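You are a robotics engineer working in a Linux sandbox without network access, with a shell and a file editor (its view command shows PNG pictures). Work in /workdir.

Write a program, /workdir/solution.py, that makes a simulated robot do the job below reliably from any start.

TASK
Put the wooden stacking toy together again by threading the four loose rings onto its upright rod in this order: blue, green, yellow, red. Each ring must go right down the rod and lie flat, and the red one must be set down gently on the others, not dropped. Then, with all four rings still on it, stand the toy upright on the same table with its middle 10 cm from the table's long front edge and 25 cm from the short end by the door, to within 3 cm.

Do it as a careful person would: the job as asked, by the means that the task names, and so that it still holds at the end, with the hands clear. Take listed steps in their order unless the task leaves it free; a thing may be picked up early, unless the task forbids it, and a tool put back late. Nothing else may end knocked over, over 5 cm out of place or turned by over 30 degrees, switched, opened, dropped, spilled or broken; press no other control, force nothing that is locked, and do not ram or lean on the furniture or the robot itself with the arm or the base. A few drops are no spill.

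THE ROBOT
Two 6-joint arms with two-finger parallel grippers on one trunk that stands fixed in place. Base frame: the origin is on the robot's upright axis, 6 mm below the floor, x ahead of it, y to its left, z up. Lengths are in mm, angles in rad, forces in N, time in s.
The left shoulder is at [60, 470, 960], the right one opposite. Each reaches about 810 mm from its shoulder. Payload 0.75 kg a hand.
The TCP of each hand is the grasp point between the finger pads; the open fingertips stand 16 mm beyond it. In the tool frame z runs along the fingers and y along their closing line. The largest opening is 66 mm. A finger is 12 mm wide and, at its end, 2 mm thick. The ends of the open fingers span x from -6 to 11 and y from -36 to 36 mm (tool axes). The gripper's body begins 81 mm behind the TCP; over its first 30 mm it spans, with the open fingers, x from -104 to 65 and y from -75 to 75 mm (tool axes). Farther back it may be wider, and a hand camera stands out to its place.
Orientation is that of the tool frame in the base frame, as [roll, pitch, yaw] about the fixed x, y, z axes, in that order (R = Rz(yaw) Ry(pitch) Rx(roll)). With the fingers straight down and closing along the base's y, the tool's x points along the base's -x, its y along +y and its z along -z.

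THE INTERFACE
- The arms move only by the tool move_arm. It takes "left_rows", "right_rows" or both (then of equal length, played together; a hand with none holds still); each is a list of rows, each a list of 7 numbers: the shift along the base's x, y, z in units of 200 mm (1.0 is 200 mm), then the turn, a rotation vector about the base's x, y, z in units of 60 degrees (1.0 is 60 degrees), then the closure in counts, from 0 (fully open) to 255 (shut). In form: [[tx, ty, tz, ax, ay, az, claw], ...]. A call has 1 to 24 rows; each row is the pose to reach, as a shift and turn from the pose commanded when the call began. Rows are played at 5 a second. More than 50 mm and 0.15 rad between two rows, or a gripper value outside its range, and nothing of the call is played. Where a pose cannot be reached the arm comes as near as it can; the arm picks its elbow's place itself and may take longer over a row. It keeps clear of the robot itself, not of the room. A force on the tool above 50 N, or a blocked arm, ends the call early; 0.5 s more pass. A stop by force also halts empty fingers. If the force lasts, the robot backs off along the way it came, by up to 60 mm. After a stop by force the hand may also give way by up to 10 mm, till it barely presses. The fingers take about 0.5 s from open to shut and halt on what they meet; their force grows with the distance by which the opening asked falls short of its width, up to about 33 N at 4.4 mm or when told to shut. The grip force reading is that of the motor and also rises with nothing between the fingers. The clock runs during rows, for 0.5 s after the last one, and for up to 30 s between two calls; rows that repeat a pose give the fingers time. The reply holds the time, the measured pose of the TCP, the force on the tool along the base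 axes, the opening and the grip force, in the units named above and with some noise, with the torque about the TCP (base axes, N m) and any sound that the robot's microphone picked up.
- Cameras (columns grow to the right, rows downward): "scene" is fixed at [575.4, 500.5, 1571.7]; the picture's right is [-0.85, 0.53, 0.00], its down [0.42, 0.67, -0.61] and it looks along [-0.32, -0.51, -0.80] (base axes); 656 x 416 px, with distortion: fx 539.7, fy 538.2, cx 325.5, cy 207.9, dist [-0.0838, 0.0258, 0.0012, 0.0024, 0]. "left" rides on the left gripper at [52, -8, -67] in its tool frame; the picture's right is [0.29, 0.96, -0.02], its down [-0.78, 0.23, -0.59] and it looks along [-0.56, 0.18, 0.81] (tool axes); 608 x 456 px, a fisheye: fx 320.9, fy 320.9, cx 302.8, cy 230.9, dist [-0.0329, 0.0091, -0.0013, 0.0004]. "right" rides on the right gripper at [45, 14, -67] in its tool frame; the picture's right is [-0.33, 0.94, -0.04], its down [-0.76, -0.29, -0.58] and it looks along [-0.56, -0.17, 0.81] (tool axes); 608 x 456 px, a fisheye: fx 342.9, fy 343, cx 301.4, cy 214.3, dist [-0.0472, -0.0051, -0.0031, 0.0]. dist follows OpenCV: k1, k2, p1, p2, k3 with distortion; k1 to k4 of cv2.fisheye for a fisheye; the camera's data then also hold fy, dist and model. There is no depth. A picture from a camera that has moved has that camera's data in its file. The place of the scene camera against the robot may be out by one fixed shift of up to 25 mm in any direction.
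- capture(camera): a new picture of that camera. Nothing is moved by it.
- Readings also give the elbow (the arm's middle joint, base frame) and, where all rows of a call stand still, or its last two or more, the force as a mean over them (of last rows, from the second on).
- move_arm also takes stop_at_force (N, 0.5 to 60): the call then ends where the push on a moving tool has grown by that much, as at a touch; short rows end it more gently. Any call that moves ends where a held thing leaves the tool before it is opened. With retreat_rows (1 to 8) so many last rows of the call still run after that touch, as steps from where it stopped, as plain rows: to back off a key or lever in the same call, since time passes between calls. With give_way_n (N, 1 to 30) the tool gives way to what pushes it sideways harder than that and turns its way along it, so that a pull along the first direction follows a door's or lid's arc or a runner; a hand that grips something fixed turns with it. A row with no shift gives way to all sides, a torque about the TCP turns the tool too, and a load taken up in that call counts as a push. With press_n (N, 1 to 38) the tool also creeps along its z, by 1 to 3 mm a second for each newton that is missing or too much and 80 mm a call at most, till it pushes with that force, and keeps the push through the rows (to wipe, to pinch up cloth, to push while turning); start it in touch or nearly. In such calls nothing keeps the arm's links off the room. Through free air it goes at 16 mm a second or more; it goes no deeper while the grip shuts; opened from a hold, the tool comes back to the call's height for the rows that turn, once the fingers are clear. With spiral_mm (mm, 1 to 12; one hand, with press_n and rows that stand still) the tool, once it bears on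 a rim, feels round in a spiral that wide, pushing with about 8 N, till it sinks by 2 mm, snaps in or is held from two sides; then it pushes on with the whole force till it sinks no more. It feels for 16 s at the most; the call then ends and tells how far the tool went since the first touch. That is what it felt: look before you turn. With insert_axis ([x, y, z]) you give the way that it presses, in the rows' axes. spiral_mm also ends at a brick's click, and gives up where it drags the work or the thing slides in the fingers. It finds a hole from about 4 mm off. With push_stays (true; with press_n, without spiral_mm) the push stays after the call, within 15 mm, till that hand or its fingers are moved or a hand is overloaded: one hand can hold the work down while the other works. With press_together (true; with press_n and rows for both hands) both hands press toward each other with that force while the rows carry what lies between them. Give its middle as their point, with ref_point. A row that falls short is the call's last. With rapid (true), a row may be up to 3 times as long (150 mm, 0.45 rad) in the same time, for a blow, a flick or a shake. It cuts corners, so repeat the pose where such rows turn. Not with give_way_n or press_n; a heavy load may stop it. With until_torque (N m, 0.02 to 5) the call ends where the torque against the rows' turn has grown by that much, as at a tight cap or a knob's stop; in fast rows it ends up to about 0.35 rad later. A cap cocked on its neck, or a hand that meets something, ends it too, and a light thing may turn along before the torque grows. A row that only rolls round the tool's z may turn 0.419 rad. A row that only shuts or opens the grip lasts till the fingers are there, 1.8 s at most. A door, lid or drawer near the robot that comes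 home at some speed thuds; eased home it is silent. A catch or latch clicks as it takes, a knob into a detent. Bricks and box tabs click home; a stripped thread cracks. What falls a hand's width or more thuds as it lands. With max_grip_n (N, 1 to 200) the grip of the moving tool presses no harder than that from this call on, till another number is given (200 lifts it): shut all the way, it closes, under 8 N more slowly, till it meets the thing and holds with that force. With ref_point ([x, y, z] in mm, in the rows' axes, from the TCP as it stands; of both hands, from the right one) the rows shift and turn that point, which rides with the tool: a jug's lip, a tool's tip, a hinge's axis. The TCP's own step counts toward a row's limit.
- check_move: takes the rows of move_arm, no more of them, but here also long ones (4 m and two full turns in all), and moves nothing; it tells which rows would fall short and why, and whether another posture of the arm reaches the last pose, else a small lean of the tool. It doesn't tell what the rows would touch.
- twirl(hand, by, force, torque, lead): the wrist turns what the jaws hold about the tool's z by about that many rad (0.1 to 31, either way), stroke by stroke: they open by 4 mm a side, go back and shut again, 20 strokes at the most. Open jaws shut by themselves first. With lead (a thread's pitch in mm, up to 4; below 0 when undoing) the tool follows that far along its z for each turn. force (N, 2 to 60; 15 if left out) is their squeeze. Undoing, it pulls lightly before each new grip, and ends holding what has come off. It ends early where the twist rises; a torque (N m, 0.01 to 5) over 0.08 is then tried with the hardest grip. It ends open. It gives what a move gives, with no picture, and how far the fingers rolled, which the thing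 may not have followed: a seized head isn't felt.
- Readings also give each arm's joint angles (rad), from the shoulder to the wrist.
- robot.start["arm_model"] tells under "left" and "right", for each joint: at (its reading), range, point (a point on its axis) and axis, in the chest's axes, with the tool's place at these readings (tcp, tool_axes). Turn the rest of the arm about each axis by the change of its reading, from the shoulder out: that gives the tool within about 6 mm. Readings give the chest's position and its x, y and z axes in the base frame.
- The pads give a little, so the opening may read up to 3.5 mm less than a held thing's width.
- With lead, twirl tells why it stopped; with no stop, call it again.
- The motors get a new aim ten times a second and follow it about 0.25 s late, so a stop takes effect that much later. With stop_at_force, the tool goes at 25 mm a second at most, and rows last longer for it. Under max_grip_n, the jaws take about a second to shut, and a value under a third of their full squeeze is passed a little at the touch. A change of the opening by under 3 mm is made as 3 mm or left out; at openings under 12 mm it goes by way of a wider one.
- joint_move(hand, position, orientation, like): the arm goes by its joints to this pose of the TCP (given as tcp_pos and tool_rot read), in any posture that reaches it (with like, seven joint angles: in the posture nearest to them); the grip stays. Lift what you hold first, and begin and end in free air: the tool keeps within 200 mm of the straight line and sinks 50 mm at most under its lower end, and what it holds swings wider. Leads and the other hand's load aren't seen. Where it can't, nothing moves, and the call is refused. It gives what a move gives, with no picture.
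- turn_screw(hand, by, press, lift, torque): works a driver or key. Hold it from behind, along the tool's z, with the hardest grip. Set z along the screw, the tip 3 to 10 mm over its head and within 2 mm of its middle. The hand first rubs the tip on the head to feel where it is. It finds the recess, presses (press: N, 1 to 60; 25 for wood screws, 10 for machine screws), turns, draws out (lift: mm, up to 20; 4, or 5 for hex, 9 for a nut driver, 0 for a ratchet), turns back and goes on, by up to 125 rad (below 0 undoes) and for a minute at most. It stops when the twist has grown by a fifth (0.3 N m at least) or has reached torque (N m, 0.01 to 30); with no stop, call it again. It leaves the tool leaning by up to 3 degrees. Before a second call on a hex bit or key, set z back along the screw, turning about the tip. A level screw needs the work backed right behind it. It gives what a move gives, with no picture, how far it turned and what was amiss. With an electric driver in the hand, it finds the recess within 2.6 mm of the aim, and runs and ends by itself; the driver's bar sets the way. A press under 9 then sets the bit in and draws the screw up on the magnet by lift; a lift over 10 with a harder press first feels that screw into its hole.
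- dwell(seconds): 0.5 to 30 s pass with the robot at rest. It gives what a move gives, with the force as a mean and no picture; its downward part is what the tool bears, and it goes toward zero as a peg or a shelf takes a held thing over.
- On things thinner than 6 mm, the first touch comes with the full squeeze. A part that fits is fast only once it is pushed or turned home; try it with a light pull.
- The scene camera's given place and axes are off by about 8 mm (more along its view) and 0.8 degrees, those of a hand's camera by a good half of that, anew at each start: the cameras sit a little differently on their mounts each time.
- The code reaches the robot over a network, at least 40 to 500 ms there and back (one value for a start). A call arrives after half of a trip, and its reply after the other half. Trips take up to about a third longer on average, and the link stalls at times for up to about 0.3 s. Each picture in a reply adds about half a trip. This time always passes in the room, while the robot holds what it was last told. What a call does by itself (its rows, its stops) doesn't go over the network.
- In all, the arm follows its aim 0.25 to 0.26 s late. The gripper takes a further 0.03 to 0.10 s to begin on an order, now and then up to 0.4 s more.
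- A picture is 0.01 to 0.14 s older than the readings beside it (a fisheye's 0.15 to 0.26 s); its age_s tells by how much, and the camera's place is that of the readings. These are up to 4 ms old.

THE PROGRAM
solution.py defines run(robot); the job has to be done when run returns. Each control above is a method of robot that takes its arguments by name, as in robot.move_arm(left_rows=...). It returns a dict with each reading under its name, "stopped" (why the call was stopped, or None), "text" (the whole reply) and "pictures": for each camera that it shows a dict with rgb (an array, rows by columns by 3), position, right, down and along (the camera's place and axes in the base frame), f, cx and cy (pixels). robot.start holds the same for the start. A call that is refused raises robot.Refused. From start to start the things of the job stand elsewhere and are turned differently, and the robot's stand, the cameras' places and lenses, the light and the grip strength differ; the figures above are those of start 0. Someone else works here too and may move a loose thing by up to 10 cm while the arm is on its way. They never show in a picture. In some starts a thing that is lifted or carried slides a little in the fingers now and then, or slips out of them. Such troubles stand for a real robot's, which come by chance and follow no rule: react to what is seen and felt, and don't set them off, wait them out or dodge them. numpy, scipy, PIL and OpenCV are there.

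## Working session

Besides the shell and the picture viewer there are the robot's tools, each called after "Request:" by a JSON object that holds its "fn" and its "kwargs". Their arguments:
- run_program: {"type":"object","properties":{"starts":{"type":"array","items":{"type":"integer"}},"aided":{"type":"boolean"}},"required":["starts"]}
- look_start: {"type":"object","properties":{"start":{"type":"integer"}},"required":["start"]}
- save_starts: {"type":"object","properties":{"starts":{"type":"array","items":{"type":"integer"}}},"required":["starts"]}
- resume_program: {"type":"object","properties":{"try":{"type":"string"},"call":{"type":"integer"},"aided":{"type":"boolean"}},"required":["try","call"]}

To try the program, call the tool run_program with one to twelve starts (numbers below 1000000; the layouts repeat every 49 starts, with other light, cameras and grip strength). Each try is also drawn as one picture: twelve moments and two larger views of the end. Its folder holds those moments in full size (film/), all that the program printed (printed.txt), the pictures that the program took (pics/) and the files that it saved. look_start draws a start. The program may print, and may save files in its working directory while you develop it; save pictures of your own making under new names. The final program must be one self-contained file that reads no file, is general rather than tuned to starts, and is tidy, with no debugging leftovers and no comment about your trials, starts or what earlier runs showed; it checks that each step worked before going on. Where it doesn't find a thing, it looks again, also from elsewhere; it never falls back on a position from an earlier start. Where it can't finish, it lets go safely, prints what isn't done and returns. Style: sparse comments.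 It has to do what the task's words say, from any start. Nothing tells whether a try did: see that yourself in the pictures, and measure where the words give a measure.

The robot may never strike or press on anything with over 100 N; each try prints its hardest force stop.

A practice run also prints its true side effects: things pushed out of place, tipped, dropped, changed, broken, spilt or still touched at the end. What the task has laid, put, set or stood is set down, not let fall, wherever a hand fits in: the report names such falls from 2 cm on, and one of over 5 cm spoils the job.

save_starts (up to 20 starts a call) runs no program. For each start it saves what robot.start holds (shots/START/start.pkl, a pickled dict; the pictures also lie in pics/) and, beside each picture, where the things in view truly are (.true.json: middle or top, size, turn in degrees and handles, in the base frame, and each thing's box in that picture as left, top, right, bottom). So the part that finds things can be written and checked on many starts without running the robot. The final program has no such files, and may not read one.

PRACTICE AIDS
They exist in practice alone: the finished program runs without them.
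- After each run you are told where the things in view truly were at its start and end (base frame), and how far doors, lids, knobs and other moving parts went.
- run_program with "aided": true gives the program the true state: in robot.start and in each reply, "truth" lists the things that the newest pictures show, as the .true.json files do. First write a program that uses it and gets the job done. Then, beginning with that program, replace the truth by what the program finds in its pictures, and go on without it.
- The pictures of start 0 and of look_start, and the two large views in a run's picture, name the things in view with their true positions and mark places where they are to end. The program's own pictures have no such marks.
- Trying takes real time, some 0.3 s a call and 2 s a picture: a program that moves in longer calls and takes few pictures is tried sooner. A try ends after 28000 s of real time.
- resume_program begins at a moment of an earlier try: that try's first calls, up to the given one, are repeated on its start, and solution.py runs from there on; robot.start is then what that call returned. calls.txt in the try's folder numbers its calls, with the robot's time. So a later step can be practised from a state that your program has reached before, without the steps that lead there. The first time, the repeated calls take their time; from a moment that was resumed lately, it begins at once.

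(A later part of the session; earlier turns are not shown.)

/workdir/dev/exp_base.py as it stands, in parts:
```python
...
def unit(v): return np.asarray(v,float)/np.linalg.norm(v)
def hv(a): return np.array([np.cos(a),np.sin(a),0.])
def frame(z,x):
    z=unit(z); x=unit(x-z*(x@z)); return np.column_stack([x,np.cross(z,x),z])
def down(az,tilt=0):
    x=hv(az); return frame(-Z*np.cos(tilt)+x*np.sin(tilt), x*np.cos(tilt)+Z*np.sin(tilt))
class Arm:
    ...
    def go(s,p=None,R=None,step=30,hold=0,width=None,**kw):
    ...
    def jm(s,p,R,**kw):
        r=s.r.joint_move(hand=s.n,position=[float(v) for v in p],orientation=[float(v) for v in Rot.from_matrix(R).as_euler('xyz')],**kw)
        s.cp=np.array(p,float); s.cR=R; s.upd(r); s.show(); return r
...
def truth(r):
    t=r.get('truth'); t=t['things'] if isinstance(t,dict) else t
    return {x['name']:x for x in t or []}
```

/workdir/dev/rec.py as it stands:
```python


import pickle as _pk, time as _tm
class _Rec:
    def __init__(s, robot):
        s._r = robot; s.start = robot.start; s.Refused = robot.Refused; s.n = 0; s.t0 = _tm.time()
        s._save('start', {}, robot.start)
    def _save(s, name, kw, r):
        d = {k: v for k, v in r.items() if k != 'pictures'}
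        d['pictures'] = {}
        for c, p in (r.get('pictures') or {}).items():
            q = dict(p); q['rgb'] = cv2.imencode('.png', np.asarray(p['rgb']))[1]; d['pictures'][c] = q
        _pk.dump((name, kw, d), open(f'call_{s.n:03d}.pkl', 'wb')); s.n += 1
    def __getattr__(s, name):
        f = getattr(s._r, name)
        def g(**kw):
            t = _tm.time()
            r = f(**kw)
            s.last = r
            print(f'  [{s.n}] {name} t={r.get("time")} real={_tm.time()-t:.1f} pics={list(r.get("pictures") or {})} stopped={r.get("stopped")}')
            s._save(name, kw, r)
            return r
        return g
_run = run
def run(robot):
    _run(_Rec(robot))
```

Request:
{"fn": "run_program", "kwargs": {"starts": [0], "aided": true}}

```text
start 0: the program ran to its end; ended at 34 s after 20 calls; force stops 0; side effects: none; picture: runs/005_start0/film.png
truly, at the start (base frame, mm): blue ring middle [384.0, 110.0, 747.0], turned 131.0 degrees; stacking rings middle [311.0, 217.0, 802.0], turned 127.0 degrees; green ring middle [448.0, 28.0, 747.0], turned 131.0 degrees; yellow ring middle [536.0, -61.0, 747.0], turned 153.0 degrees; red ring middle [491.0, 146.0, 747.0], turned -38.0 degrees; press table top [1004.0, -162.0, 737.0], turned -49.0 degrees; heat press platen middle [715.0, 306.0, 1002.0], turned to 49.9 degrees (shut 0.0, open 50.0)
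truly, at the end (base frame, mm): blue ring middle [384.0, 110.0, 747.0], turned 131.0 degrees; stacking rings middle [382.0, 227.0, 802.0], turned 127.0 degrees; green ring middle [448.0, 28.0, 747.0], turned 131.0 degrees; yellow ring middle [536.0, -61.0, 747.0], turned 153.0 degrees; red ring middle [491.0, 146.0, 747.0], turned -38.0 degrees; press table top [1004.0, -162.0, 737.0], turned -49.0 degrees; heat press power switch middle [675.0, 62.0, 814.0], turned to -0.0 degrees (shut 0.0, open 48.0); heat press platen middle [715.0, 306.0, 1002.0], turned to 49.9 degrees (shut 0.0, open 50.0); heat press middle [715.0, 274.0, 814.0], turned -49.0 degrees
truly, parts that move: heat press platen turns from 0 (shut) to 50 (open) degrees: 49.9 at the start, 49.9 to 49.9 on the way, 49.9 at the end; heat press power switch turns from 0 (shut) to 48 (open) degrees: -0 at the start, -0 to -0 on the way, -0 at the end
] w 25.3 0.0 q [1.143, 0.651, 0.0, 1.611, 2.32, 0.169, -0.913]
  [15] move_arm t=27.0 real=1.9 pics=[] stopped=None
right cmd [292.1 165.3 907. ] err [  5.5 -52.7  30.4] rot [-34.2   7.4   5.1] F [-0.6, 3.0, -7.0] w 25.3 0.1 q [1.145, 0.52, 0.0, 1.532, 0.761, 0.178, 0.668]
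  [16] capture t=None real=1.2 pics=['left'] stopped=None
taken
  [17] dwell t=29.1 real=1.9 pics=[] stopped=None
time: 29.1
left_tcp_pos: [337.0, 202.5, 958.0]
left_tool_rot: [-3.14, -0.368, 2.677]
left_force: [15.1, -13.1, 0.2]
left_mean force: [14.98, -13.04, -0.09]
left_wrist_torque: [-0.14, -0.21, 0.06]
left_gripper_width: 66.0
left_gripper_force: 0.0
left_joint angles: [0.719, 0.368, 0.0, 1.452, 0.094, 1.679, 0.248]
left_elbow: [183.0, 362.0, 1217.9]
right_tcp_pos: [297.7, 112.3, 937.0]
right_tool_rot: [2.183, 0.061, 2.906]
right_force: [0.4, 0.3, -7.3]
right_mean force: [-0.8, 0.75, -7.39]
right_wrist_torque: [0.2, -0.16, -0.26]
right_gripper_width: 25.3
right_gripper_force: 0.1
right_joint angles: [1.145, 0.52, 0.0, 1.532, 0.74, 0.182, 0.679]
right_elbow: [143.0, -287.1, 1191.0]
chest position: [0.0, 0.1, 959.8]
chest axes: [[1.0, 0.0, 0.0], [0.0, 1.0, 0.0], [0.0, 0.0, 1.0]]
  [18] joint_move t=31.6 real=3.1 pics=[] stopped=None
right cmd [259.5  76.1 907. ] err [ 1.7 -0.4 -4. ] rot [-0.9  0.3 -0.3] F [2.3, 4.0, 5.7] w 25.3 0.1 q [1.218, 0.646, 0.0, 1.957, 0.003, -1.016, 1.569]
time: 31.6
left_tcp_pos: [337.0, 202.5, 958.0]
left_tool_rot: [-3.14, -0.368, 2.677]
left_force: [14.5, -12.4, 0.0]
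left_wrist_torque: [-0.17, -0.24, 0.08]
left_gripper_width: 66.0
left_gripper_force: 0.0
left_joint angles: [0.719, 0.368, 0.0, 1.452, 0.094, 1.679, 0.248]
left_elbow: [183.0, 362.0, 1217.9]
right_tcp_pos: [261.2, 75.7, 903.0]
right_tool_rot: [1.587, 0.0, 2.786]
right_force: [2.3, 4.0, 5.7]
right_wrist_torque: [-0.35, 0.19, -0.08]
right_gripper_width: 25.3
right_gripper_force: 0.1
right_joint angles: [1.218, 0.646, 0.0, 1.957, 0.003, -1.016, 1.569]
right_elbow: [138.9, -256.0, 1164.0]
chest position: [0.0, 0.1, 959.8]
chest axes: [[1.0, 0.0, 0.0], [0.0, 1.0, 0.0], [0.0, 0.0, 1.0]]
  [19] joint_move t=32.8 real=1.2 pics=[] stopped=None
right cmd [260.6  78.9 907. ] err [ 0.5 -3.4 -6.6] rot [-1.1  0.4 -0.2] F [-3.4, -8.7, 5.5] w 25.3 0.1 q [1.218, 0.651, 0.0, 1.957, 0.002, -1.016, 1.569]
  [20] joint_move t=33.9 real=1.3 pics=[] stopped=None
right cmd [261.6  81.7 907. ] err [-0.2 -3.6 -6.8] rot [-1.1  0.4 -0.2] F [-2.9, -11.1, 5.7] w 25.3 0.0 q [1.218, 0.654, 0.0, 1.946, 0.002, -1.011, 1.571]
```

```bash
cd /workdir/runs/005_start0; ls . pics film; head -c 6000 printed.txt | cut -c1-700
```

```text
.:
call_000.pkl
call_001.pkl
call_002.pkl
call_003.pkl
call_004.pkl
call_005.pkl
call_006.pkl
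call_007.pkl
call_008.pkl
call_009.pkl
call_010.pkl
call_011.pkl
call_012.pkl
call_013.pkl
call_014.pkl
call_015.pkl
call_016.pkl
call_017.pkl
call_018.pkl
call_019.pkl
call_020.pkl
calls.txt
film
film.png
pics
printed.txt
solution.py

film:
00_0s.png
01_8s.png
02_8s.png
03_13s.png
04_13s.png
05_18s.png
06_18s.png
07_24s.png
08_24s.png
09_29s.png
10_29s.png
11_34s.png

pics:
000_left.json
000_left.png
000_right.json
000_right.png
000_scene.json
000_scene.png
020_left.json
020_left.png
  [1] move_arm t=2.0 real=2.2 pics=[] stopped=None
left cmd [420. 130. 997.] err [-2.2  1.2 -1.5] rot [ 0.2 -0.2 -0.2] F [-26.4, 19.9, -9.6] w 66.0 0.1 q [0.661, 0.799, 0.0, 0.593, 0.269, 2.056, 0.749]
time: 2.0
left_tcp_pos: [417.8, 131.2, 995.5]
left_tool_rot: [3.138, -0.396, 3.14]
left_force: [-26.4, 19.9, -9.6]
left_wrist_torque: [-0.05, -0.2, 0.02]
left_gripper_width: 66.0
left_gripper_force: 0.1
left_joint angles: [0.661, 0.799, 0.0, 0.593, 0.269, 2.056, 0.749]
left_elbow: [262.0, 312.1, 1126.2]
right_tcp_pos: [288.3, -30.8, 1052.0]
right_tool_rot: [-3.129, -0.005, 3.141]
right_force: [5.9, 11.9, 8.2]
right_wrist_torque: [-0.28, 0.19, 0.0]
right_gripper_width: 66.0
right_gripper_force: 0.1
right_joint angles: [1.091, 0.539, 0.0, 0.815, 0.0, 1.803, 1.091]
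right_elbow: [155.0, -288.0, 1187.0]
left joints allow a turn about the tool's z of: [3.665, -2.269]
chest position: [0.0, 0.1, 959.8]
chest axes: [[1.0, 0.0, 0.0], [0.0, 1.0, 0.0], [0.0, 0.0, 1.0]]
  [2] move_arm t=4.2 real=2.2 pics=[] stopped=None
left cmd [420. 130. 937.] err [ -0.3   1.3 -13.1] rot [0.5 1.7 0.7] F [22.0, -19.8, 4.0] w 66.0 0.1 q [0.752, 0.813, 0.0, 0.792, 0.007, 1.868, -0.023]
  [3] move_arm t=7.5 real=3.6 pics=[] stopped=None
left cmd [420. 130. 937.] err [ -2.3   0.6 -15.3] rot [ 1.7  1.  -0.4] F [19.3, -15.5, 0.5] w 66.0 0.2 q [0.646, 0.571, 0.0, 1.227, 0.288, 1.428, 1.375]
  [4] move_arm t=9.1 real=1.9 pics=[] stopped=None
left cmd [440. 150. 857.] err [-0.5  1.4  5.4] rot [ 0.1 -0.3  0.1] F [4.1, -2.5, 4.6] w 66.0 0.1 q [0.7, 0.595, 0.0, 1.363, -0.003, 1.183, 1.487]
  [5] move_arm t=10.4 real=1.4 pics=[] stopped=None
left cmd [440. 150. 857.] err [-0.3  2.3  3.2] rot [ 0.3 -0.4  0. ] F [5.3, -3.4, 4.7] w 45.1 0.1 q [0.7, 0.595, 0.0, 1.368, -0.009, 1.175, 1.487]
  [6] move_arm t=11.8 real=1.2 pics=[] stopped=None
left cmd [440. 150. 857.] err [-0.3  2.3  3.2] rot [ 0.3 -0.4  0. ] F [1.1, 0.9, 3.7] w 20.0 0.2 q [0.7, 0.595, 0.0, 1.368, -0.009, 1.175, 1.487]
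  [7] move_arm t=13.1 real=1.2 pics=[] stopped=None
left cmd [440. 150. 857.] err [-0.3  2.3  3.2] rot [ 0.3 -0.4  0. ] F [1.5, -0.3, 3.6] w 0.0 25.6 q [0.7, 0.595, 0.0, 1.368, -0.009, 1.175, 1.487]
  [8] move_arm t=14.8 real=2.0 pics=[] stopped=None
left cmd [440. 150. 967.] err [ -1.6   3.9 -21.2] rot [2.  1.5 0.1] F [-2.8, 2.0, -7.6] w 66.0 0.1 q [0.7, 0.538, 0.0, 1.173, -0.009, 1.475, 1.487]
  [9] move_arm t=17.8 real=3.1 pics=[] stopped=None
left cmd [336. 202. 967.] err [ 1.7 -0.2 -8.8] rot [0.5 0.9 0.9] F [15.5, -12.6, -0.3] w 66.0 0.1 q [0.719, 0.37, 0.0, 1.449, 0.094, 1.679, 0.257]
  [10] check_move t=None real=0.5 pics=[] stopped=None
{'stopped': None, 'text': "right hand would fall short: row 1 (row 1: the arm can't take that pose from this posture; short by 70.0 mm and 0.559 rad; another posture of the arm reaches the last pose)", 'right hand would fall short': "row 1 (row 1: the arm can't take that pose from this posture; short by 70.0 mm and 0.559 rad; another posture of the arm reaches the last pose)", 'truth': [{'name': 'blue ring', 'centre': [384.0, 110.0, 747.0], 'size': [105.0, 100.0, 21.0], 'yaw': 131.0, 'tilt': 0, 'foot_top_z': [737.0, 758.0]}, {'name': 'stacking rings', 'centre': [311.0, 217.0, 802.0], 'size': [112.0, 112.0, 131.0], 'yaw': 127.0, 'tilt': 0, 'foot_top_z': [737.0, 868.0]}, {'name': 'green ring',
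  [11] move_arm t=21.0 real=3.0 pics=[] stopped=None
right cmd [269.8 104.3 907. ] err [  6.9 -50.5  61.6] rot [-32.    5.4   5.5] F [1.3, 0.8, 3.2] w 66.0 0.1 q [1.129, 0.29, 0.0, 1.826, 1.417, 0.143, -0.017]
  [12] move_arm t=22.5 real=1.6 pics=[] stopped=None
right cmd [269.8 104.3 857. ] err [  7.9 -51.6  61.2] rot [-32.1   5.5   5.1] F [0.7, 1.4, 4.7] w 25.3 0.0 q [1.129, 0.384, 0.0, 1.878, 2.314, 0.182, -0.925]
  [13] move_arm t=23.9 real=1.5 pics=[] stopped=None
right cmd [280.1 132.5 807. ] err [  4.8 -56.5  56.4] rot [-33.    5.9   5. ] F [-4.1, -10.8, 5.6] w 25.3 0.0 q [1.138, 0.56, 0.0, 1.784, 2.555, 0.225, -1.162]
  [14] move_arm t=25.2 real=1.9 pics=[] stopped=None
right cmd [292.1 165.3 807. ] err [  4.8 -54.7  56.3] rot [-32.5   6.1   5.1] F [-3.2, -13.0, 4.1] w 25.3 0.0 q [1.143, 0.651, 0.0, 1.611, 2.32, 0.169, -0.913]
  [15] move_arm t=27.0 real=1.9 pics=[] stopped=None
right cmd [292.1 165.3 907. ] err [  5.5 -52.7  30.4] rot [-34.2   7.4   5.1] F [-0.6, 3.0, -7.0] w 25.3 0.1 q [1.145, 0.52, 0.0, 1.532, 0.761, 0.178, 0.668]
  [16] capture t=None real=1.2 pics=['left'] stopped=None
taken
  [17] dwell t=29.1 real=1.9 pics=[] stopped=None
time: 29.1
left_tcp_pos: [337.0, 202.5, 958.0]
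left_tool_rot: [-3.14, -0.368, 2.677]
left_force: [15.1, -13.1, 0.2]
left_mean force: [14.98, -13.04, -0.09]
left_wrist_torque: [-0.14, -0.21, 0.06]
left_gripper_width: 66.0
left_gripper_force: 0.0
left_joint angles: [0.719, 0.368, 0.0, 1.452, 0.094, 1.679, 0.248]
left_elbow: [183.0, 362.0, 1217.9]
right_tcp_pos: [297.7, 112.3, 937.0]
right_tool_rot: [2.183, 0.061,
```

View /workdir/runs/005_start0/film.png

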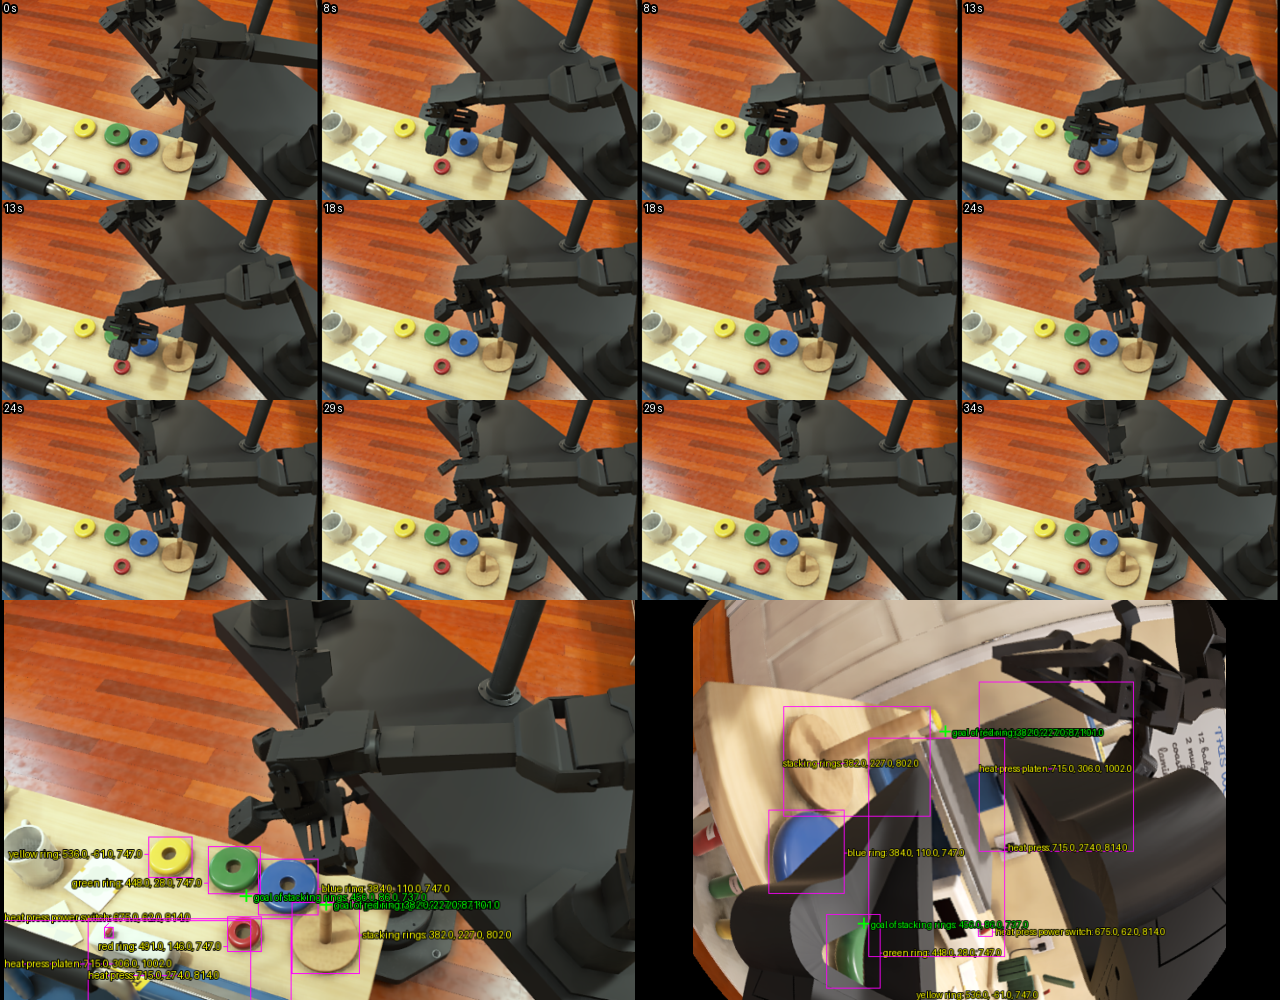

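```bash
cd /workdir/runs/005_start0; python3 -c "
import cv2,numpy as np
a=cv2.imread('pics/020_left.png'); print(cv2.imread('film/11_34s.png').shape)
cv2.imwrite('/workdir/dev/z.png',cv2.resize(a,None,fx=2,fy=2,interpolation=cv2.INTER_CUBIC))"; cat calls.txt | head -5 | cut -c1-300
```

```text
(400, 640, 3)
1 2.0 s move_arm
2 4.2 s move_arm
3 7.5 s move_arm
4 9.1 s move_arm
5 10.4 s move_arm
```

View /workdir/dev/z.png

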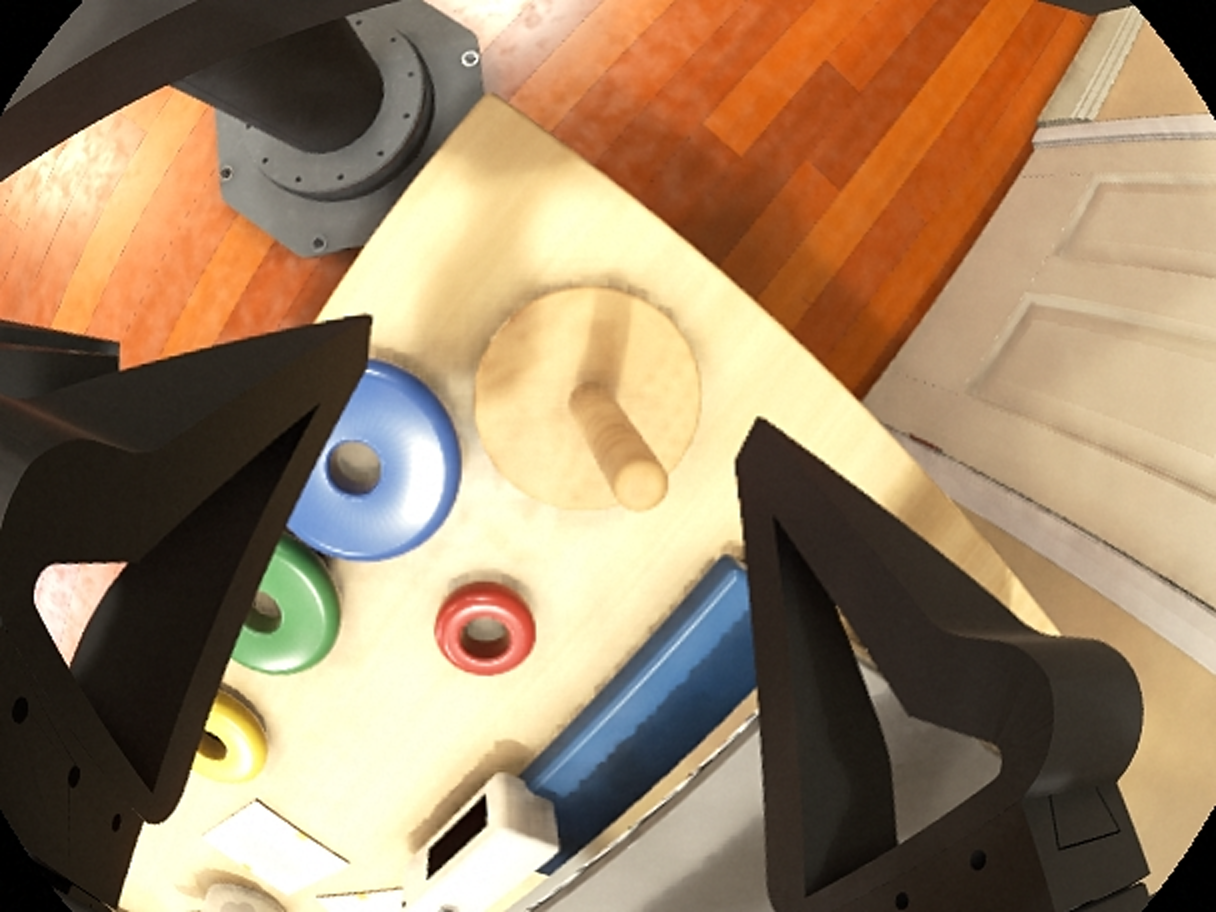

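```bash
cd /workdir/dev && sed -i "s/^            print(f'  \[{s.n}\].*$/            if r.get('stopped'): print(f'  [{s.n}] {name} stopped={r.get(\"stopped\")}')/" rec.py && cat > exp2.py <<'EOF'
def run(robot):
    L=Arm(robot,'left'); R=Arm(robot,'right')
    Arm.show=lambda s:None
    T=truth(robot.start); toy=np.array(T['stacking rings']['centre']); zt=T['stacking rings']['foot_top_z'][0]; toy[2]=zt
    cap=lambda c='left':robot.capture(camera=c)
    L.go([420,130,zt+260],down(np.pi,0.4)); cap()
    L.go([420,130,zt+200],down(np.pi*0.75,0.3)); cap()
    L.go([420,130,zt+200],down(np.pi*0.25,0.3)); cap()
    L.go([420,130,zt+200],down(np.pi*0.75,0.3)); cap()
    L.go([420,130,zt+200],down(np.pi*1.25,0.3)); cap()
    p0=np.array([440,100,zt+120.])
    L.go(p0,down(np.pi*1.25,0.0)); cap()
    L.go(width=45,hold=2); cap()
    L.go(width=20,hold=2); cap()
    L.go(width=0,hold=2); cap()
    L.go(width=66,hold=2)
    rad=unit([380,-370,0]); tan=np.cross(Z,rad)
    def rep(tag):
        e=L.p-p0; c=L.cp-p0
        print(tag,f'cmd {c@rad:6.1f} {c@tan:6.1f} {c[2]:6.1f} | got {e@rad:6.1f} {e@tan:6.1f} {e[2]:6.1f} |',np.degrees(Rot.from_matrix(L.R@L.cR.T).as_rotvec()),L.last['left_force'],L.last['left_joint angles'])
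    for d in (Z,rad,tan):
        for k in [1,2,3,4,5,6,5,4,3,2,1,0,-1,-2,-3,-2,-1,0]:
            L.go(p0+d*k*5); rep('')
    for pre in (Z*40,-Z*40,rad*40,-rad*40):
        L.go(p0+pre); rep('pre'); L.go(p0); rep('back'); L.go(p0,hold=8); rep('hold')
    for pre in (Z*40,-Z*40):
        L.go(p0+pre); rep('pre'); L.go(p0,step=4); rep('slow')
    L.go([380,250,zt+260],down(np.pi,0.4)); cap()
    a=hv(np.arctan2(toy[1]+470,toy[0]-60)); side=np.cross(Z,a)
    Rh=frame(a,side)
    R.jm(toy-a*150+Z*170,Rh,like=[1.2,0.6,0,1.9,0,-1.0,1.57]); cap('right'); r=cap()
    R.go(toy-a*130+Z*100); cap('right');cap()
    R.go(toy-a*130+Z*70); cap('right');cap();cap('scene')
    R.go(toy-a*170+Z*70+side*40); R.go(toy-a*170+Z*25+side*40); cap('right');cap();cap('scene'); print(R.last['text'])
EOF
cat exp_base.py exp2.py rec.py > ../solution.py
```

```text
(no output)
```

Request:
{"fn": "run_program", "kwargs": {"starts": [0], "aided": true}}

```text
start 0: the program ran to its end; ended at 142 s after 106 calls; force stops 0; side effects: none; picture: runs/006_start0/film.png
truly, at the start (base frame, mm): blue ring middle [384.0, 110.0, 747.0], turned 131.0 degrees; stacking rings middle [311.0, 217.0, 802.0], turned 127.0 degrees; green ring middle [448.0, 28.0, 747.0], turned 131.0 degrees; yellow ring middle [536.0, -61.0, 747.0], turned 153.0 degrees; red ring middle [491.0, 146.0, 747.0], turned -38.0 degrees; press table top [1004.0, -162.0, 737.0], turned -49.0 degrees; heat press platen middle [715.0, 306.0, 1002.0], turned to 49.9 degrees (shut 0.0, open 50.0)
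truly, at the end (base frame, mm): blue ring middle [384.0, 110.0, 747.0], turned 131.0 degrees; stacking rings middle [311.0, 217.0, 802.0], turned 127.0 degrees; green ring middle [448.0, 28.0, 747.0], turned 131.0 degrees; yellow ring middle [536.0, -61.0, 747.0], turned 153.0 degrees; red ring middle [491.0, 146.0, 747.0], turned -38.0 degrees; press table top [1004.0, -162.0, 737.0], turned -49.0 degrees; heat press platen middle [715.0, 306.0, 1002.0], turned to 49.9 degrees (shut 0.0, open 50.0); heat press power switch middle [675.0, 62.0, 814.0], turned to -0.0 degrees (shut 0.0, open 48.0); heat press middle [715.0, 274.0, 814.0], turned -49.0 degrees
truly, parts that move: heat press platen turns from 0 (shut) to 50 (open) degrees: 49.9 at the start, 49.9 to 49.9 on the way, 49.9 at the end; heat press power switch turns from 0 (shut) to 48 (open) degrees: -0 at the start, -0 to -0 on the way, -0 at the end
.0 | got   -9.9   -1.0  -23.4 | [2.5 1.3 0. ] [-4.1, 2.9, -8.4] [0.78, 0.754, 0.0, 1.175, -0.014, 1.26, 1.569]
pre cmd   40.0   -0.0    0.0 | got   34.2   -0.4   -2.5 | [ 0.9 -0.2  0. ] [-21.6, 20.8, -1.8] [0.778, 0.887, 0.0, 0.848, -0.014, 1.414, 1.566]
back cmd    0.0    0.0    0.0 | got   -5.9    0.1  -18.1 | [ 2.1  0.9 -0.2] [17.9, -18.7, -2.9] [0.777, 0.754, 0.0, 1.154, -0.014, 1.271, 1.564]
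hold cmd    0.0    0.0    0.0 | got   -6.9   -0.1  -18.9 | [ 2.1  1.  -0.2] [19.1, -19.2, -3.8] [0.777, 0.752, 0.0, 1.161, -0.014, 1.267, 1.564]
pre cmd  -40.0    0.0    0.0 | got  -44.1    0.2  -14.5 | [ 1.8  0.9 -0.2] [15.7, -15.4, -3.2] [0.777, 0.614, 0.0, 1.4, -0.014, 1.161, 1.564]
back cmd    0.0    0.0    0.0 | got   -6.8    0.1   -1.4 | [ 0.8 -0.3 -0.1] [-17.2, 15.9, -0.3] [0.777, 0.705, 0.0, 1.185, -0.014, 1.258, 1.564]
hold cmd    0.0    0.0    0.0 | got   -5.8   -0.2   -1.2 | [ 0.8 -0.3 -0.1] [-17.3, 16.8, -1.9] [0.777, 0.709, 0.0, 1.18, -0.014, 1.26, 1.564]
pre cmd    0.0    0.0   40.0 | got   -7.3    0.3   19.6 | [2.3 1.1 0. ] [-5.0, 4.2, -8.7] [0.777, 0.709, 0.0, 1.108, -0.014, 1.367, 1.564]
slow cmd    0.0    0.0    0.0 | got   -1.3    0.1    4.3 | [ 0.4 -0.7 -0.1] [5.4, -4.3, 6.4] [0.777, 0.712, 0.0, 1.152, -0.014, 1.272, 1.564]
pre cmd    0.0    0.0  -40.0 | got   -2.1   -0.5  -35.3 | [ 0.4 -0.7 -0.2] [4.5, -4.9, 4.3] [0.778, 0.763, 0.0, 1.199, -0.014, 1.176, 1.564]
slow cmd    0.0    0.0    0.0 | got  -10.0   -0.0  -23.7 | [ 2.5  1.4 -0.1] [-3.1, 3.1, -8.4] [0.777, 0.754, 0.0, 1.176, -0.014, 1.26, 1.564]
time: 139.7
left_tcp_pos: [380.8, 248.9, 987.4]
left_tool_rot: [3.129, -0.417, -3.127]
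left_force: [12.9, -8.8, -0.6]
left_wrist_torque: [-0.17, -0.34, 0.13]
left_gripper_width: 66.0
left_gripper_force: 0.1
left_joint angles: [0.506, 0.367, 0.0, 1.368, 0.195, 1.777, 0.52]
left_elbow: [202.9, 390.9, 1218.9]
right_tcp_pos: [246.7, 75.3, 847.4]
right_tool_rot: [1.588, -0.002, 2.784]
right_force: [8.7, 10.3, -2.4]
right_wrist_torque: [-0.41, 0.15, 0.15]
right_gripper_width: 66.0
right_gripper_force: 0.0
right_joint angles: [1.257, 0.803, 0.0, 1.929, 0.047, -1.143, 1.553]
right_elbow: [140.0, -226.0, 1126.0]
right hand out of reach, approached as far as the arm can: row 1 (row 1: the arm would meet the robot's body; short by 23.0 mm and 0.0 rad)
right joints allow a turn about the tool's z of: [0.0, -0.349]
the right forearm leant on something, up to 10 N
chest position: [0.0, 0.1, 959.8]
chest axes: [[1.0, 0.0, 0.0], [0.0, 1.0, 0.0], [0.0, 0.0, 1.0]]
```

```bash
cd /workdir/runs/006_start0; head -60 printed.txt | cut -c1-160; ls pics/*.png | tr '\n' ' '; cat > /workdir/dev/mont.py <<'EOF'
import sys,cv2,numpy as np
def mont(files,out,cols=3,w=500):
    ims=[]
    for f in files:
        im=cv2.imread(f) if isinstance(f,str) else f
        im=cv2.resize(im,(w,int(w*0.75)),interpolation=cv2.INTER_AREA)
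        if isinstance(f,str): cv2.putText(im,f.split('/')[-1][:-4],(5,18),0,0.6,(0,255,0),2)
        ims.append(im)
    while len(ims)%cols: ims.append(ims[0]*0)
    cv2.imwrite(out,np.vstack([np.hstack(ims[i:i+cols]) for i in range(0,len(ims),cols)]))
if __name__=='__main__':
    mont(sys.argv[3:],'/workdir/dev/z.png',int(sys.argv[1]),int(sys.argv[2]))
EOF
python3 /workdir/dev/mont.py 3 500 $(ls pics/*.png | sed -n '9,12p;14,16p;18,22p')
```

```text
 cmd    0.0    0.0    5.0 | got   -6.1    0.6    0.4 | [ 1.2  0.1 -0. ] [-15.2, 17.1, -2.7] [0.777, 0.714, 0.0, 1.164, -0.014, 1.279, 1.564]
 cmd    0.0    0.0   10.0 | got   -6.6    0.7    2.7 | [1.4 0.3 0. ] [-13.8, 13.5, -3.0] [0.777, 0.714, 0.0, 1.157, -0.014, 1.292, 1.564]
 cmd    0.0    0.0   15.0 | got   -7.1    0.9    4.0 | [1.7 0.6 0. ] [-9.7, 8.5, -3.9] [0.777, 0.714, 0.0, 1.152, -0.014, 1.304, 1.564]
 cmd    0.0    0.0   20.0 | got   -7.8    0.9    5.3 | [1.8 0.7 0. ] [-9.1, 8.6, -6.1] [0.777, 0.714, 0.0, 1.148, -0.014, 1.312, 1.564]
 cmd    0.0    0.0   25.0 | got   -7.6    0.6    8.0 | [1.9 0.8 0. ] [-8.2, 6.5, -6.0] [0.777, 0.714, 0.0, 1.138, -0.014, 1.323, 1.564]
 cmd    0.0    0.0   30.0 | got   -7.4    0.9   11.7 | [2.1 1.  0. ] [-5.7, 5.9, -6.4] [0.777, 0.714, 0.0, 1.124, -0.014, 1.34, 1.564]
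 cmd    0.0    0.0   25.0 | got   -5.9    0.8   11.9 | [1.8 0.7 0. ] [4.9, -4.5, -1.7] [0.777, 0.714, 0.0, 1.124, -0.014, 1.335, 1.564]
 cmd    0.0    0.0   20.0 | got   -3.2    0.5   11.9 | [1.4 0.2 0. ] [12.7, -11.8, 2.8] [0.777, 0.714, 0.0, 1.124, -0.014, 1.323, 1.564]
 cmd    0.0    0.0   15.0 | got   -2.9    0.7    9.6 | [ 1.1 -0.   0. ] [11.2, -11.2, 2.8] [0.777, 0.714, 0.0, 1.133, -0.014, 1.309, 1.564]
 cmd    0.0    0.0   10.0 | got   -3.0    0.5    6.7 | [ 0.9 -0.2  0. ] [9.1, -9.2, 2.6] [0.777, 0.714, 0.0, 1.143, -0.014, 1.293, 1.564]
 cmd    0.0    0.0    5.0 | got   -2.2    0.7    4.9 | [ 0.7 -0.4 -0. ] [5.3, -5.7, 4.5] [0.777, 0.714, 0.0, 1.147, -0.014, 1.283, 1.564]
 cmd    0.0    0.0    0.0 | got   -1.8    0.7    2.6 | [ 0.5 -0.6  0. ] [5.2, -4.3, 5.9] [0.777, 0.714, 0.0, 1.155, -0.014, 1.269, 1.564]
 cmd    0.0    0.0   -5.0 | got   -1.5    0.7   -1.3 | [ 0.4 -0.7  0. ] [4.6, -4.4, 5.8] [0.777, 0.719, 0.0, 1.161, -0.014, 1.258, 1.564]
 cmd    0.0    0.0  -10.0 | got   -1.1    0.6   -6.3 | [ 0.4 -0.7 -0.1] [4.2, -4.1, 5.5] [0.777, 0.726, 0.0, 1.164, -0.014, 1.248, 1.564]
 cmd    0.0    0.0  -15.0 | got   -1.7    0.4  -11.0 | [ 0.3 -0.8 -0.1] [4.9, -4.4, 5.4] [0.777, 0.73, 0.0, 1.175, -0.014, 1.232, 1.564]
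 cmd    0.0    0.0  -10.0 | got   -2.7    0.5  -12.2 | [ 0.6 -0.5 -0.1] [-1.7, 2.5, 0.7] [0.777, 0.733, 0.0, 1.175, -0.014, 1.236, 1.564]
 cmd    0.0    0.0   -5.0 | got   -5.5    0.6  -12.3 | [ 1.2  0.1 -0.1] [-9.2, 9.1, -2.9] [0.777, 0.733, 0.0, 1.175, -0.014, 1.251, 1.564]
 cmd    0.0    0.0    0.0 | got   -6.9    0.5  -11.9 | [ 1.6  0.4 -0.1] [-10.8, 11.5, -5.4] [0.777, 0.733, 0.0, 1.173, -0.014, 1.262, 1.564]
 cmd    5.0   -0.0    0.0 | got   -0.2    0.5   -2.1 | [ 0.8 -0.3  0. ] [-17.7, 16.6, -0.2] [0.777, 0.733, 0.0, 1.138, -0.014, 1.278, 1.564]
 cmd   10.0   -0.0    0.0 | got    4.9    0.3   -1.9 | [ 0.8 -0.3  0. ] [-18.4, 17.8, -0.3] [0.777, 0.752, 0.0, 1.101, -0.014, 1.295, 1.564]
 cmd   15.0   -0.0    0.0 | got    9.4    0.5   -1.2 | [ 0.8 -0.3  0. ] [-17.9, 18.6, -1.7] [0.777, 0.77, 0.0, 1.065, -0.014, 1.314, 1.564]
 cmd   20.0   -0.0    0.0 | got   14.4    0.8   -1.9 | [ 0.8 -0.3  0. ] [-18.5, 19.4, -1.5] [0.777, 0.792, 0.0, 1.025, -0.014, 1.332, 1.566]
 cmd   25.0   -0.0    0.0 | got   19.7    0.4   -2.4 | [ 0.8 -0.3  0. ] [-20.8, 20.6, -1.9] [0.777, 0.817, 0.0, 0.983, -0.014, 1.351, 1.566]
 cmd   30.0   -0.0    0.0 | got   25.0    0.7   -2.1 | [ 0.9 -0.2  0.1] [-20.8, 19.3, -1.5] [0.777, 0.841, 0.0, 0.935, -0.014, 1.374, 1.566]
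 cmd   25.0   -0.0    0.0 | got   20.7    0.4  -10.9 | [1.4 0.3 0. ] [14.9, -14.7, 0.8] [0.777, 0.843, 0.0, 0.96, -0.014, 1.36, 1.566]
 cmd   20.0   -0.0    0.0 | got   14.0    0.5  -21.0 | [2.2 1.1 0. ] [21.2, -21.7, -3.4] [0.777, 0.841, 0.0, 1.0, -0.014, 1.34, 1.566]
 cmd   15.0   -0.0    0.0 | got    9.3    0.7  -20.1 | [2.1 1.  0. ] [20.7, -21.0, -3.1] [0.777, 0.819, 0.0, 1.04, -0.014, 1.323, 1.564]
 cmd   10.0   -0.0    0.0 | got    4.0    0.7  -19.6 | [2.1 1.  0. ] [20.4, -19.7, -2.6] [0.777, 0.794, 0.0, 1.082, -0.014, 1.302, 1.564]
 cmd    5.0   -0.0    0.0 | got   -0.4    0.6  -18.9 | [2.1 1.  0. ] [19.0, -19.4, -2.7] [0.777, 0.777, 0.0, 1.115, -0.014, 1.288, 1.564]
 cmd    0.0    0.0    0.0 | got   -5.6    0.6  -18.7 | [ 2.1  1.  -0.1] [19.5, -17.9, -1.9] [0.777, 0.757, 0.0, 1.152, -0.014, 1.271, 1.564]
 cmd   -5.0    0.0    0.0 | got  -10.6    0.8  -18.5 | [ 2.1  0.9 -0.1] [18.9, -17.6, -2.8] [0.777, 0.737, 0.0, 1.19, -0.014, 1.253, 1.564]
 cmd  -10.0    0.0    0.0 | got  -15.0    0.8  -17.9 | [ 2.1  0.9 -0.1] [18.7, -17.5, -3.2] [0.777, 0.721, 0.0, 1.216, -0.014, 1.241, 1.564]
 cmd  -15.0    0.0    0.0 | got  -20.2    0.7  -17.6 | [ 2.1  0.9 -0.1] [18.6, -17.6, -3.4] [0.777, 0.7, 0.0, 1.251, -0.014, 1.225, 1.564]
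 cmd  -10.0    0.0    0.0 | got  -18.4    0.8  -14.5 | [ 1.8  0.7 -0.1] [-7.3, 8.3, -5.4] [0.777, 0.7, 0.0, 1.244, -0.014, 1.23, 1.564]
 cmd   -5.0    0.0    0.0 | got  -11.2    0.4   -4.8 | [ 1.1 -0.1 -0.1] [-15.1, 15.0, -1.9] [0.777, 0.7, 0.0, 1.21, -0.014, 1.246, 1.564]
 cmd    0.0    0.0    0.0 | got   -5.6    0.6   -1.5 | [ 0.8 -0.3  0. ] [-16.6, 17.9, -0.9] [0.777, 0.71, 0.0, 1.176, -0.014, 1.26, 1.564]
 cmd   -0.0    5.0    0.0 | got   -5.2    4.0   -1.4 | [ 0.8 -0.3  0. ] [-14.2, 13.1, -0.8] [0.77, 0.712, 0.0, 1.173, -0.014, 1.262, 1.559]
 cmd   -0.0   10.0    0.0 | got   -4.6    9.0   -1.3 | [ 0.8 -0.4  0. ] [-17.9, 15.5, -1.3] [0.759, 0.714, 0.0, 1.171, -0.014, 1.264, 1.55]
 cmd   -0.0   15.0    0.0 | got   -4.8   13.9   -1.6 | [ 0.8 -0.3  0. ] [-10.9, 9.4, 0.2] [0.75, 0.714, 0.0, 1.169, -0.014, 1.264, 1.539]
 cmd    0.0   20.0    0.0 | got   -5.1   18.5   -1.5 | [ 0.8 -0.3  0. ] [-12.7, 9.7, -0.5] [0.742, 0.714, 0.0, 1.169, -0.014, 1.264, 1.531]
 cmd    0.0   25.0    0.0 | got   -4.8   23.4   -1.2 | [ 0.8 -0.3  0. ] [-14.0, 11.9, -0.2] [0.733, 0.716, 0.0, 1.168, -0.014, 1.265, 1.522]
 cmd    0.0   30.0    0.0 | got   -4.9   28.3   -1.4 | [ 0.8 -0.3  0. ] [-15.1, 12.7, 0.0] [0.723, 0.716, 0.0, 1.166, -0.014, 1.265, 1.513]
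 cmd    0.0   25.0    0.0 | got   -4.9   26.9   -1.4 | [ 0.8 -0.3 -0.1] [-7.9, 7.4, 1.0] [0.726, 0.716, 0.0, 1.168, -0.014, 1.265, 1.513]
 cmd    0.0   20.0    0.0 | got   -4.7   22.0   -1.3 | [ 0.8 -0.3  0. ] [-11.6, 11.1, 0.2] [0.735, 0.716, 0.0, 1.168, -0.014, 1.265, 1.524]
 cmd   -0.0   15.0    0.0 | got   -4.4   16.9   -1.4 | [ 0.8 -0.3 -0.1] [-14.5, 13.6, -1.0] [0.745, 0.716, 0.0, 1.168, -0.014, 1.265, 1.532]
 cmd   -0.0   10.0    0.0 | got   -4.5   12.2   -1.4 | [ 0.8 -0.4 -0.1] [-5.8, 7.3, 0.7] [0.754, 0.716, 0.0, 1.168, -0.014, 1.265, 1.541]
 cmd   -0.0    5.0    0.0 | got   -4.4    7.3   -1.4 | [ 0.8 -0.3  0. ] [-7.4, 7.6, 1.3] [0.763, 0.716, 0.0, 1.168, -0.014, 1.265, 1.552]
 cmd    0.0    0.0    0.0 | got   -4.4    1.8   -1.2 | [ 0.8 -0.4 -0.1] [-8.2, 9.8, 0.3] [0.773, 0.716, 0.0, 1.168, -0.014, 1.265, 1.562]
 cmd    0.0   -5.0    0.0 | got   -4.4   -3.1   -1.2 | [ 0.8 -0.4 -0.1] [-6.8, 8.2, 1.6] [0.784, 0.714, 0.0, 1.168, -0.014, 1.264, 1.571]
 cmd    0.0  -10.0    0.0 | got   -4.4   -7.6   -1.4 | [ 0.8 -0.3  0. ] [-8.5, 9.1, 1.2] [0.792, 0.714, 0.0, 1.168, -0.014, 1.264, 1.58]
 cmd    0.0  -15.0    0.0 | got   -4.6  -12.7   -1.0 | [ 0.8 -0.3 -0.1] [-10.0, 11.1, 1.4] [0.801, 0.714, 0.0, 1.168, -0.014, 1.264, 1.59]
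 cmd    0.0  -10.0    0.0 | got   -4.5  -12.0   -1.1 | [ 0.8 -0.4  0. ] [-9.0, 9.1, 0.3] [0.799, 0.714, 0.0, 1.168, -0.014, 1.264, 1.59]
 cmd    0.0   -5.0    0.0 | got   -4.4   -6.1   -1.3 | [ 0.8 -0.4  0. ] [-13.7, 13.0, -0.1] [0.789, 0.714, 0.0, 1.168, -0.014, 1.265, 1.578]
 cmd    0.0    0.0    0.0 | got   -4.5   -1.2   -1.4 | [ 0.8 -0.4  0. ] [-11.6, 10.1, 0.5] [0.78, 0.716, 0.0, 1.168, -0.014, 1.265, 1.569]
pre cmd    0.0    0.0   40.0 | got   -7.5   -0.9   16.4 | [2.5 1.3 0.1] [-3.5, 2.9, -9.4] [0.778, 0.714, 0.0, 1.108, -0.014, 1.365, 1.569]
back cmd    0.0    0.0    0.0 | got   -1.7   -1.4    3.3 | [ 0.5 -0.6  0. ] [4.5, -6.0, 4.9] [0.78, 0.714, 0.0, 1.152, -0.014, 1.274, 1.569]
hold cmd    0.0    0.0    0.0 | got   -1.9   -1.2    2.3 | [ 0.5 -0.6  0. ] [4.3, -5.4, 4.7] [0.78, 0.714, 0.0, 1.155, -0.014, 1.271, 1.569]
pre cmd    0.0    0.0  -40.0 | got   -1.8   -1.2  -36.0 | [ 0.4 -0.7 -0.1] [4.1, -5.3, 5.6] [0.78, 0.764, 0.0, 1.199, -0.014, 1.176, 1.567]
back cmd    0.0    0.0    0.0 | got   -9.9   -1.0  -23.7 | [2.5 1.3 0. ] [-3.5, 2.5, -7.7] [0.78, 0.754, 0.0, 1.175, -0.014, 1.258, 1.569]
hold cmd    0.0    0.0    0.0 | got   -9.9   -1.0  -23.4 | [2.5 1.3 0. ] [-4.1, 2.9, -8.4] [0.78, 0.754, 0.0, 1.175, -0.014, 1.26, 1.569]
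pics/000_left.png pics/000_right.png pics/000_scene.png pics/002_left.png pics/004_left.png pics/007_left.png pics/010_left.png pics/012_left.png pics/015_left.png pics/017_left.png pics/019_left.png pics/022_left.png pics/111_left.png pics/114_right.png pics/115_left.png pics/117_right.png pics/118_left.png pics/120_right.png pics/121_left.png pics/122_scene.png pics/125_right.png pics/126_left.png pics/127_scene.png 
```

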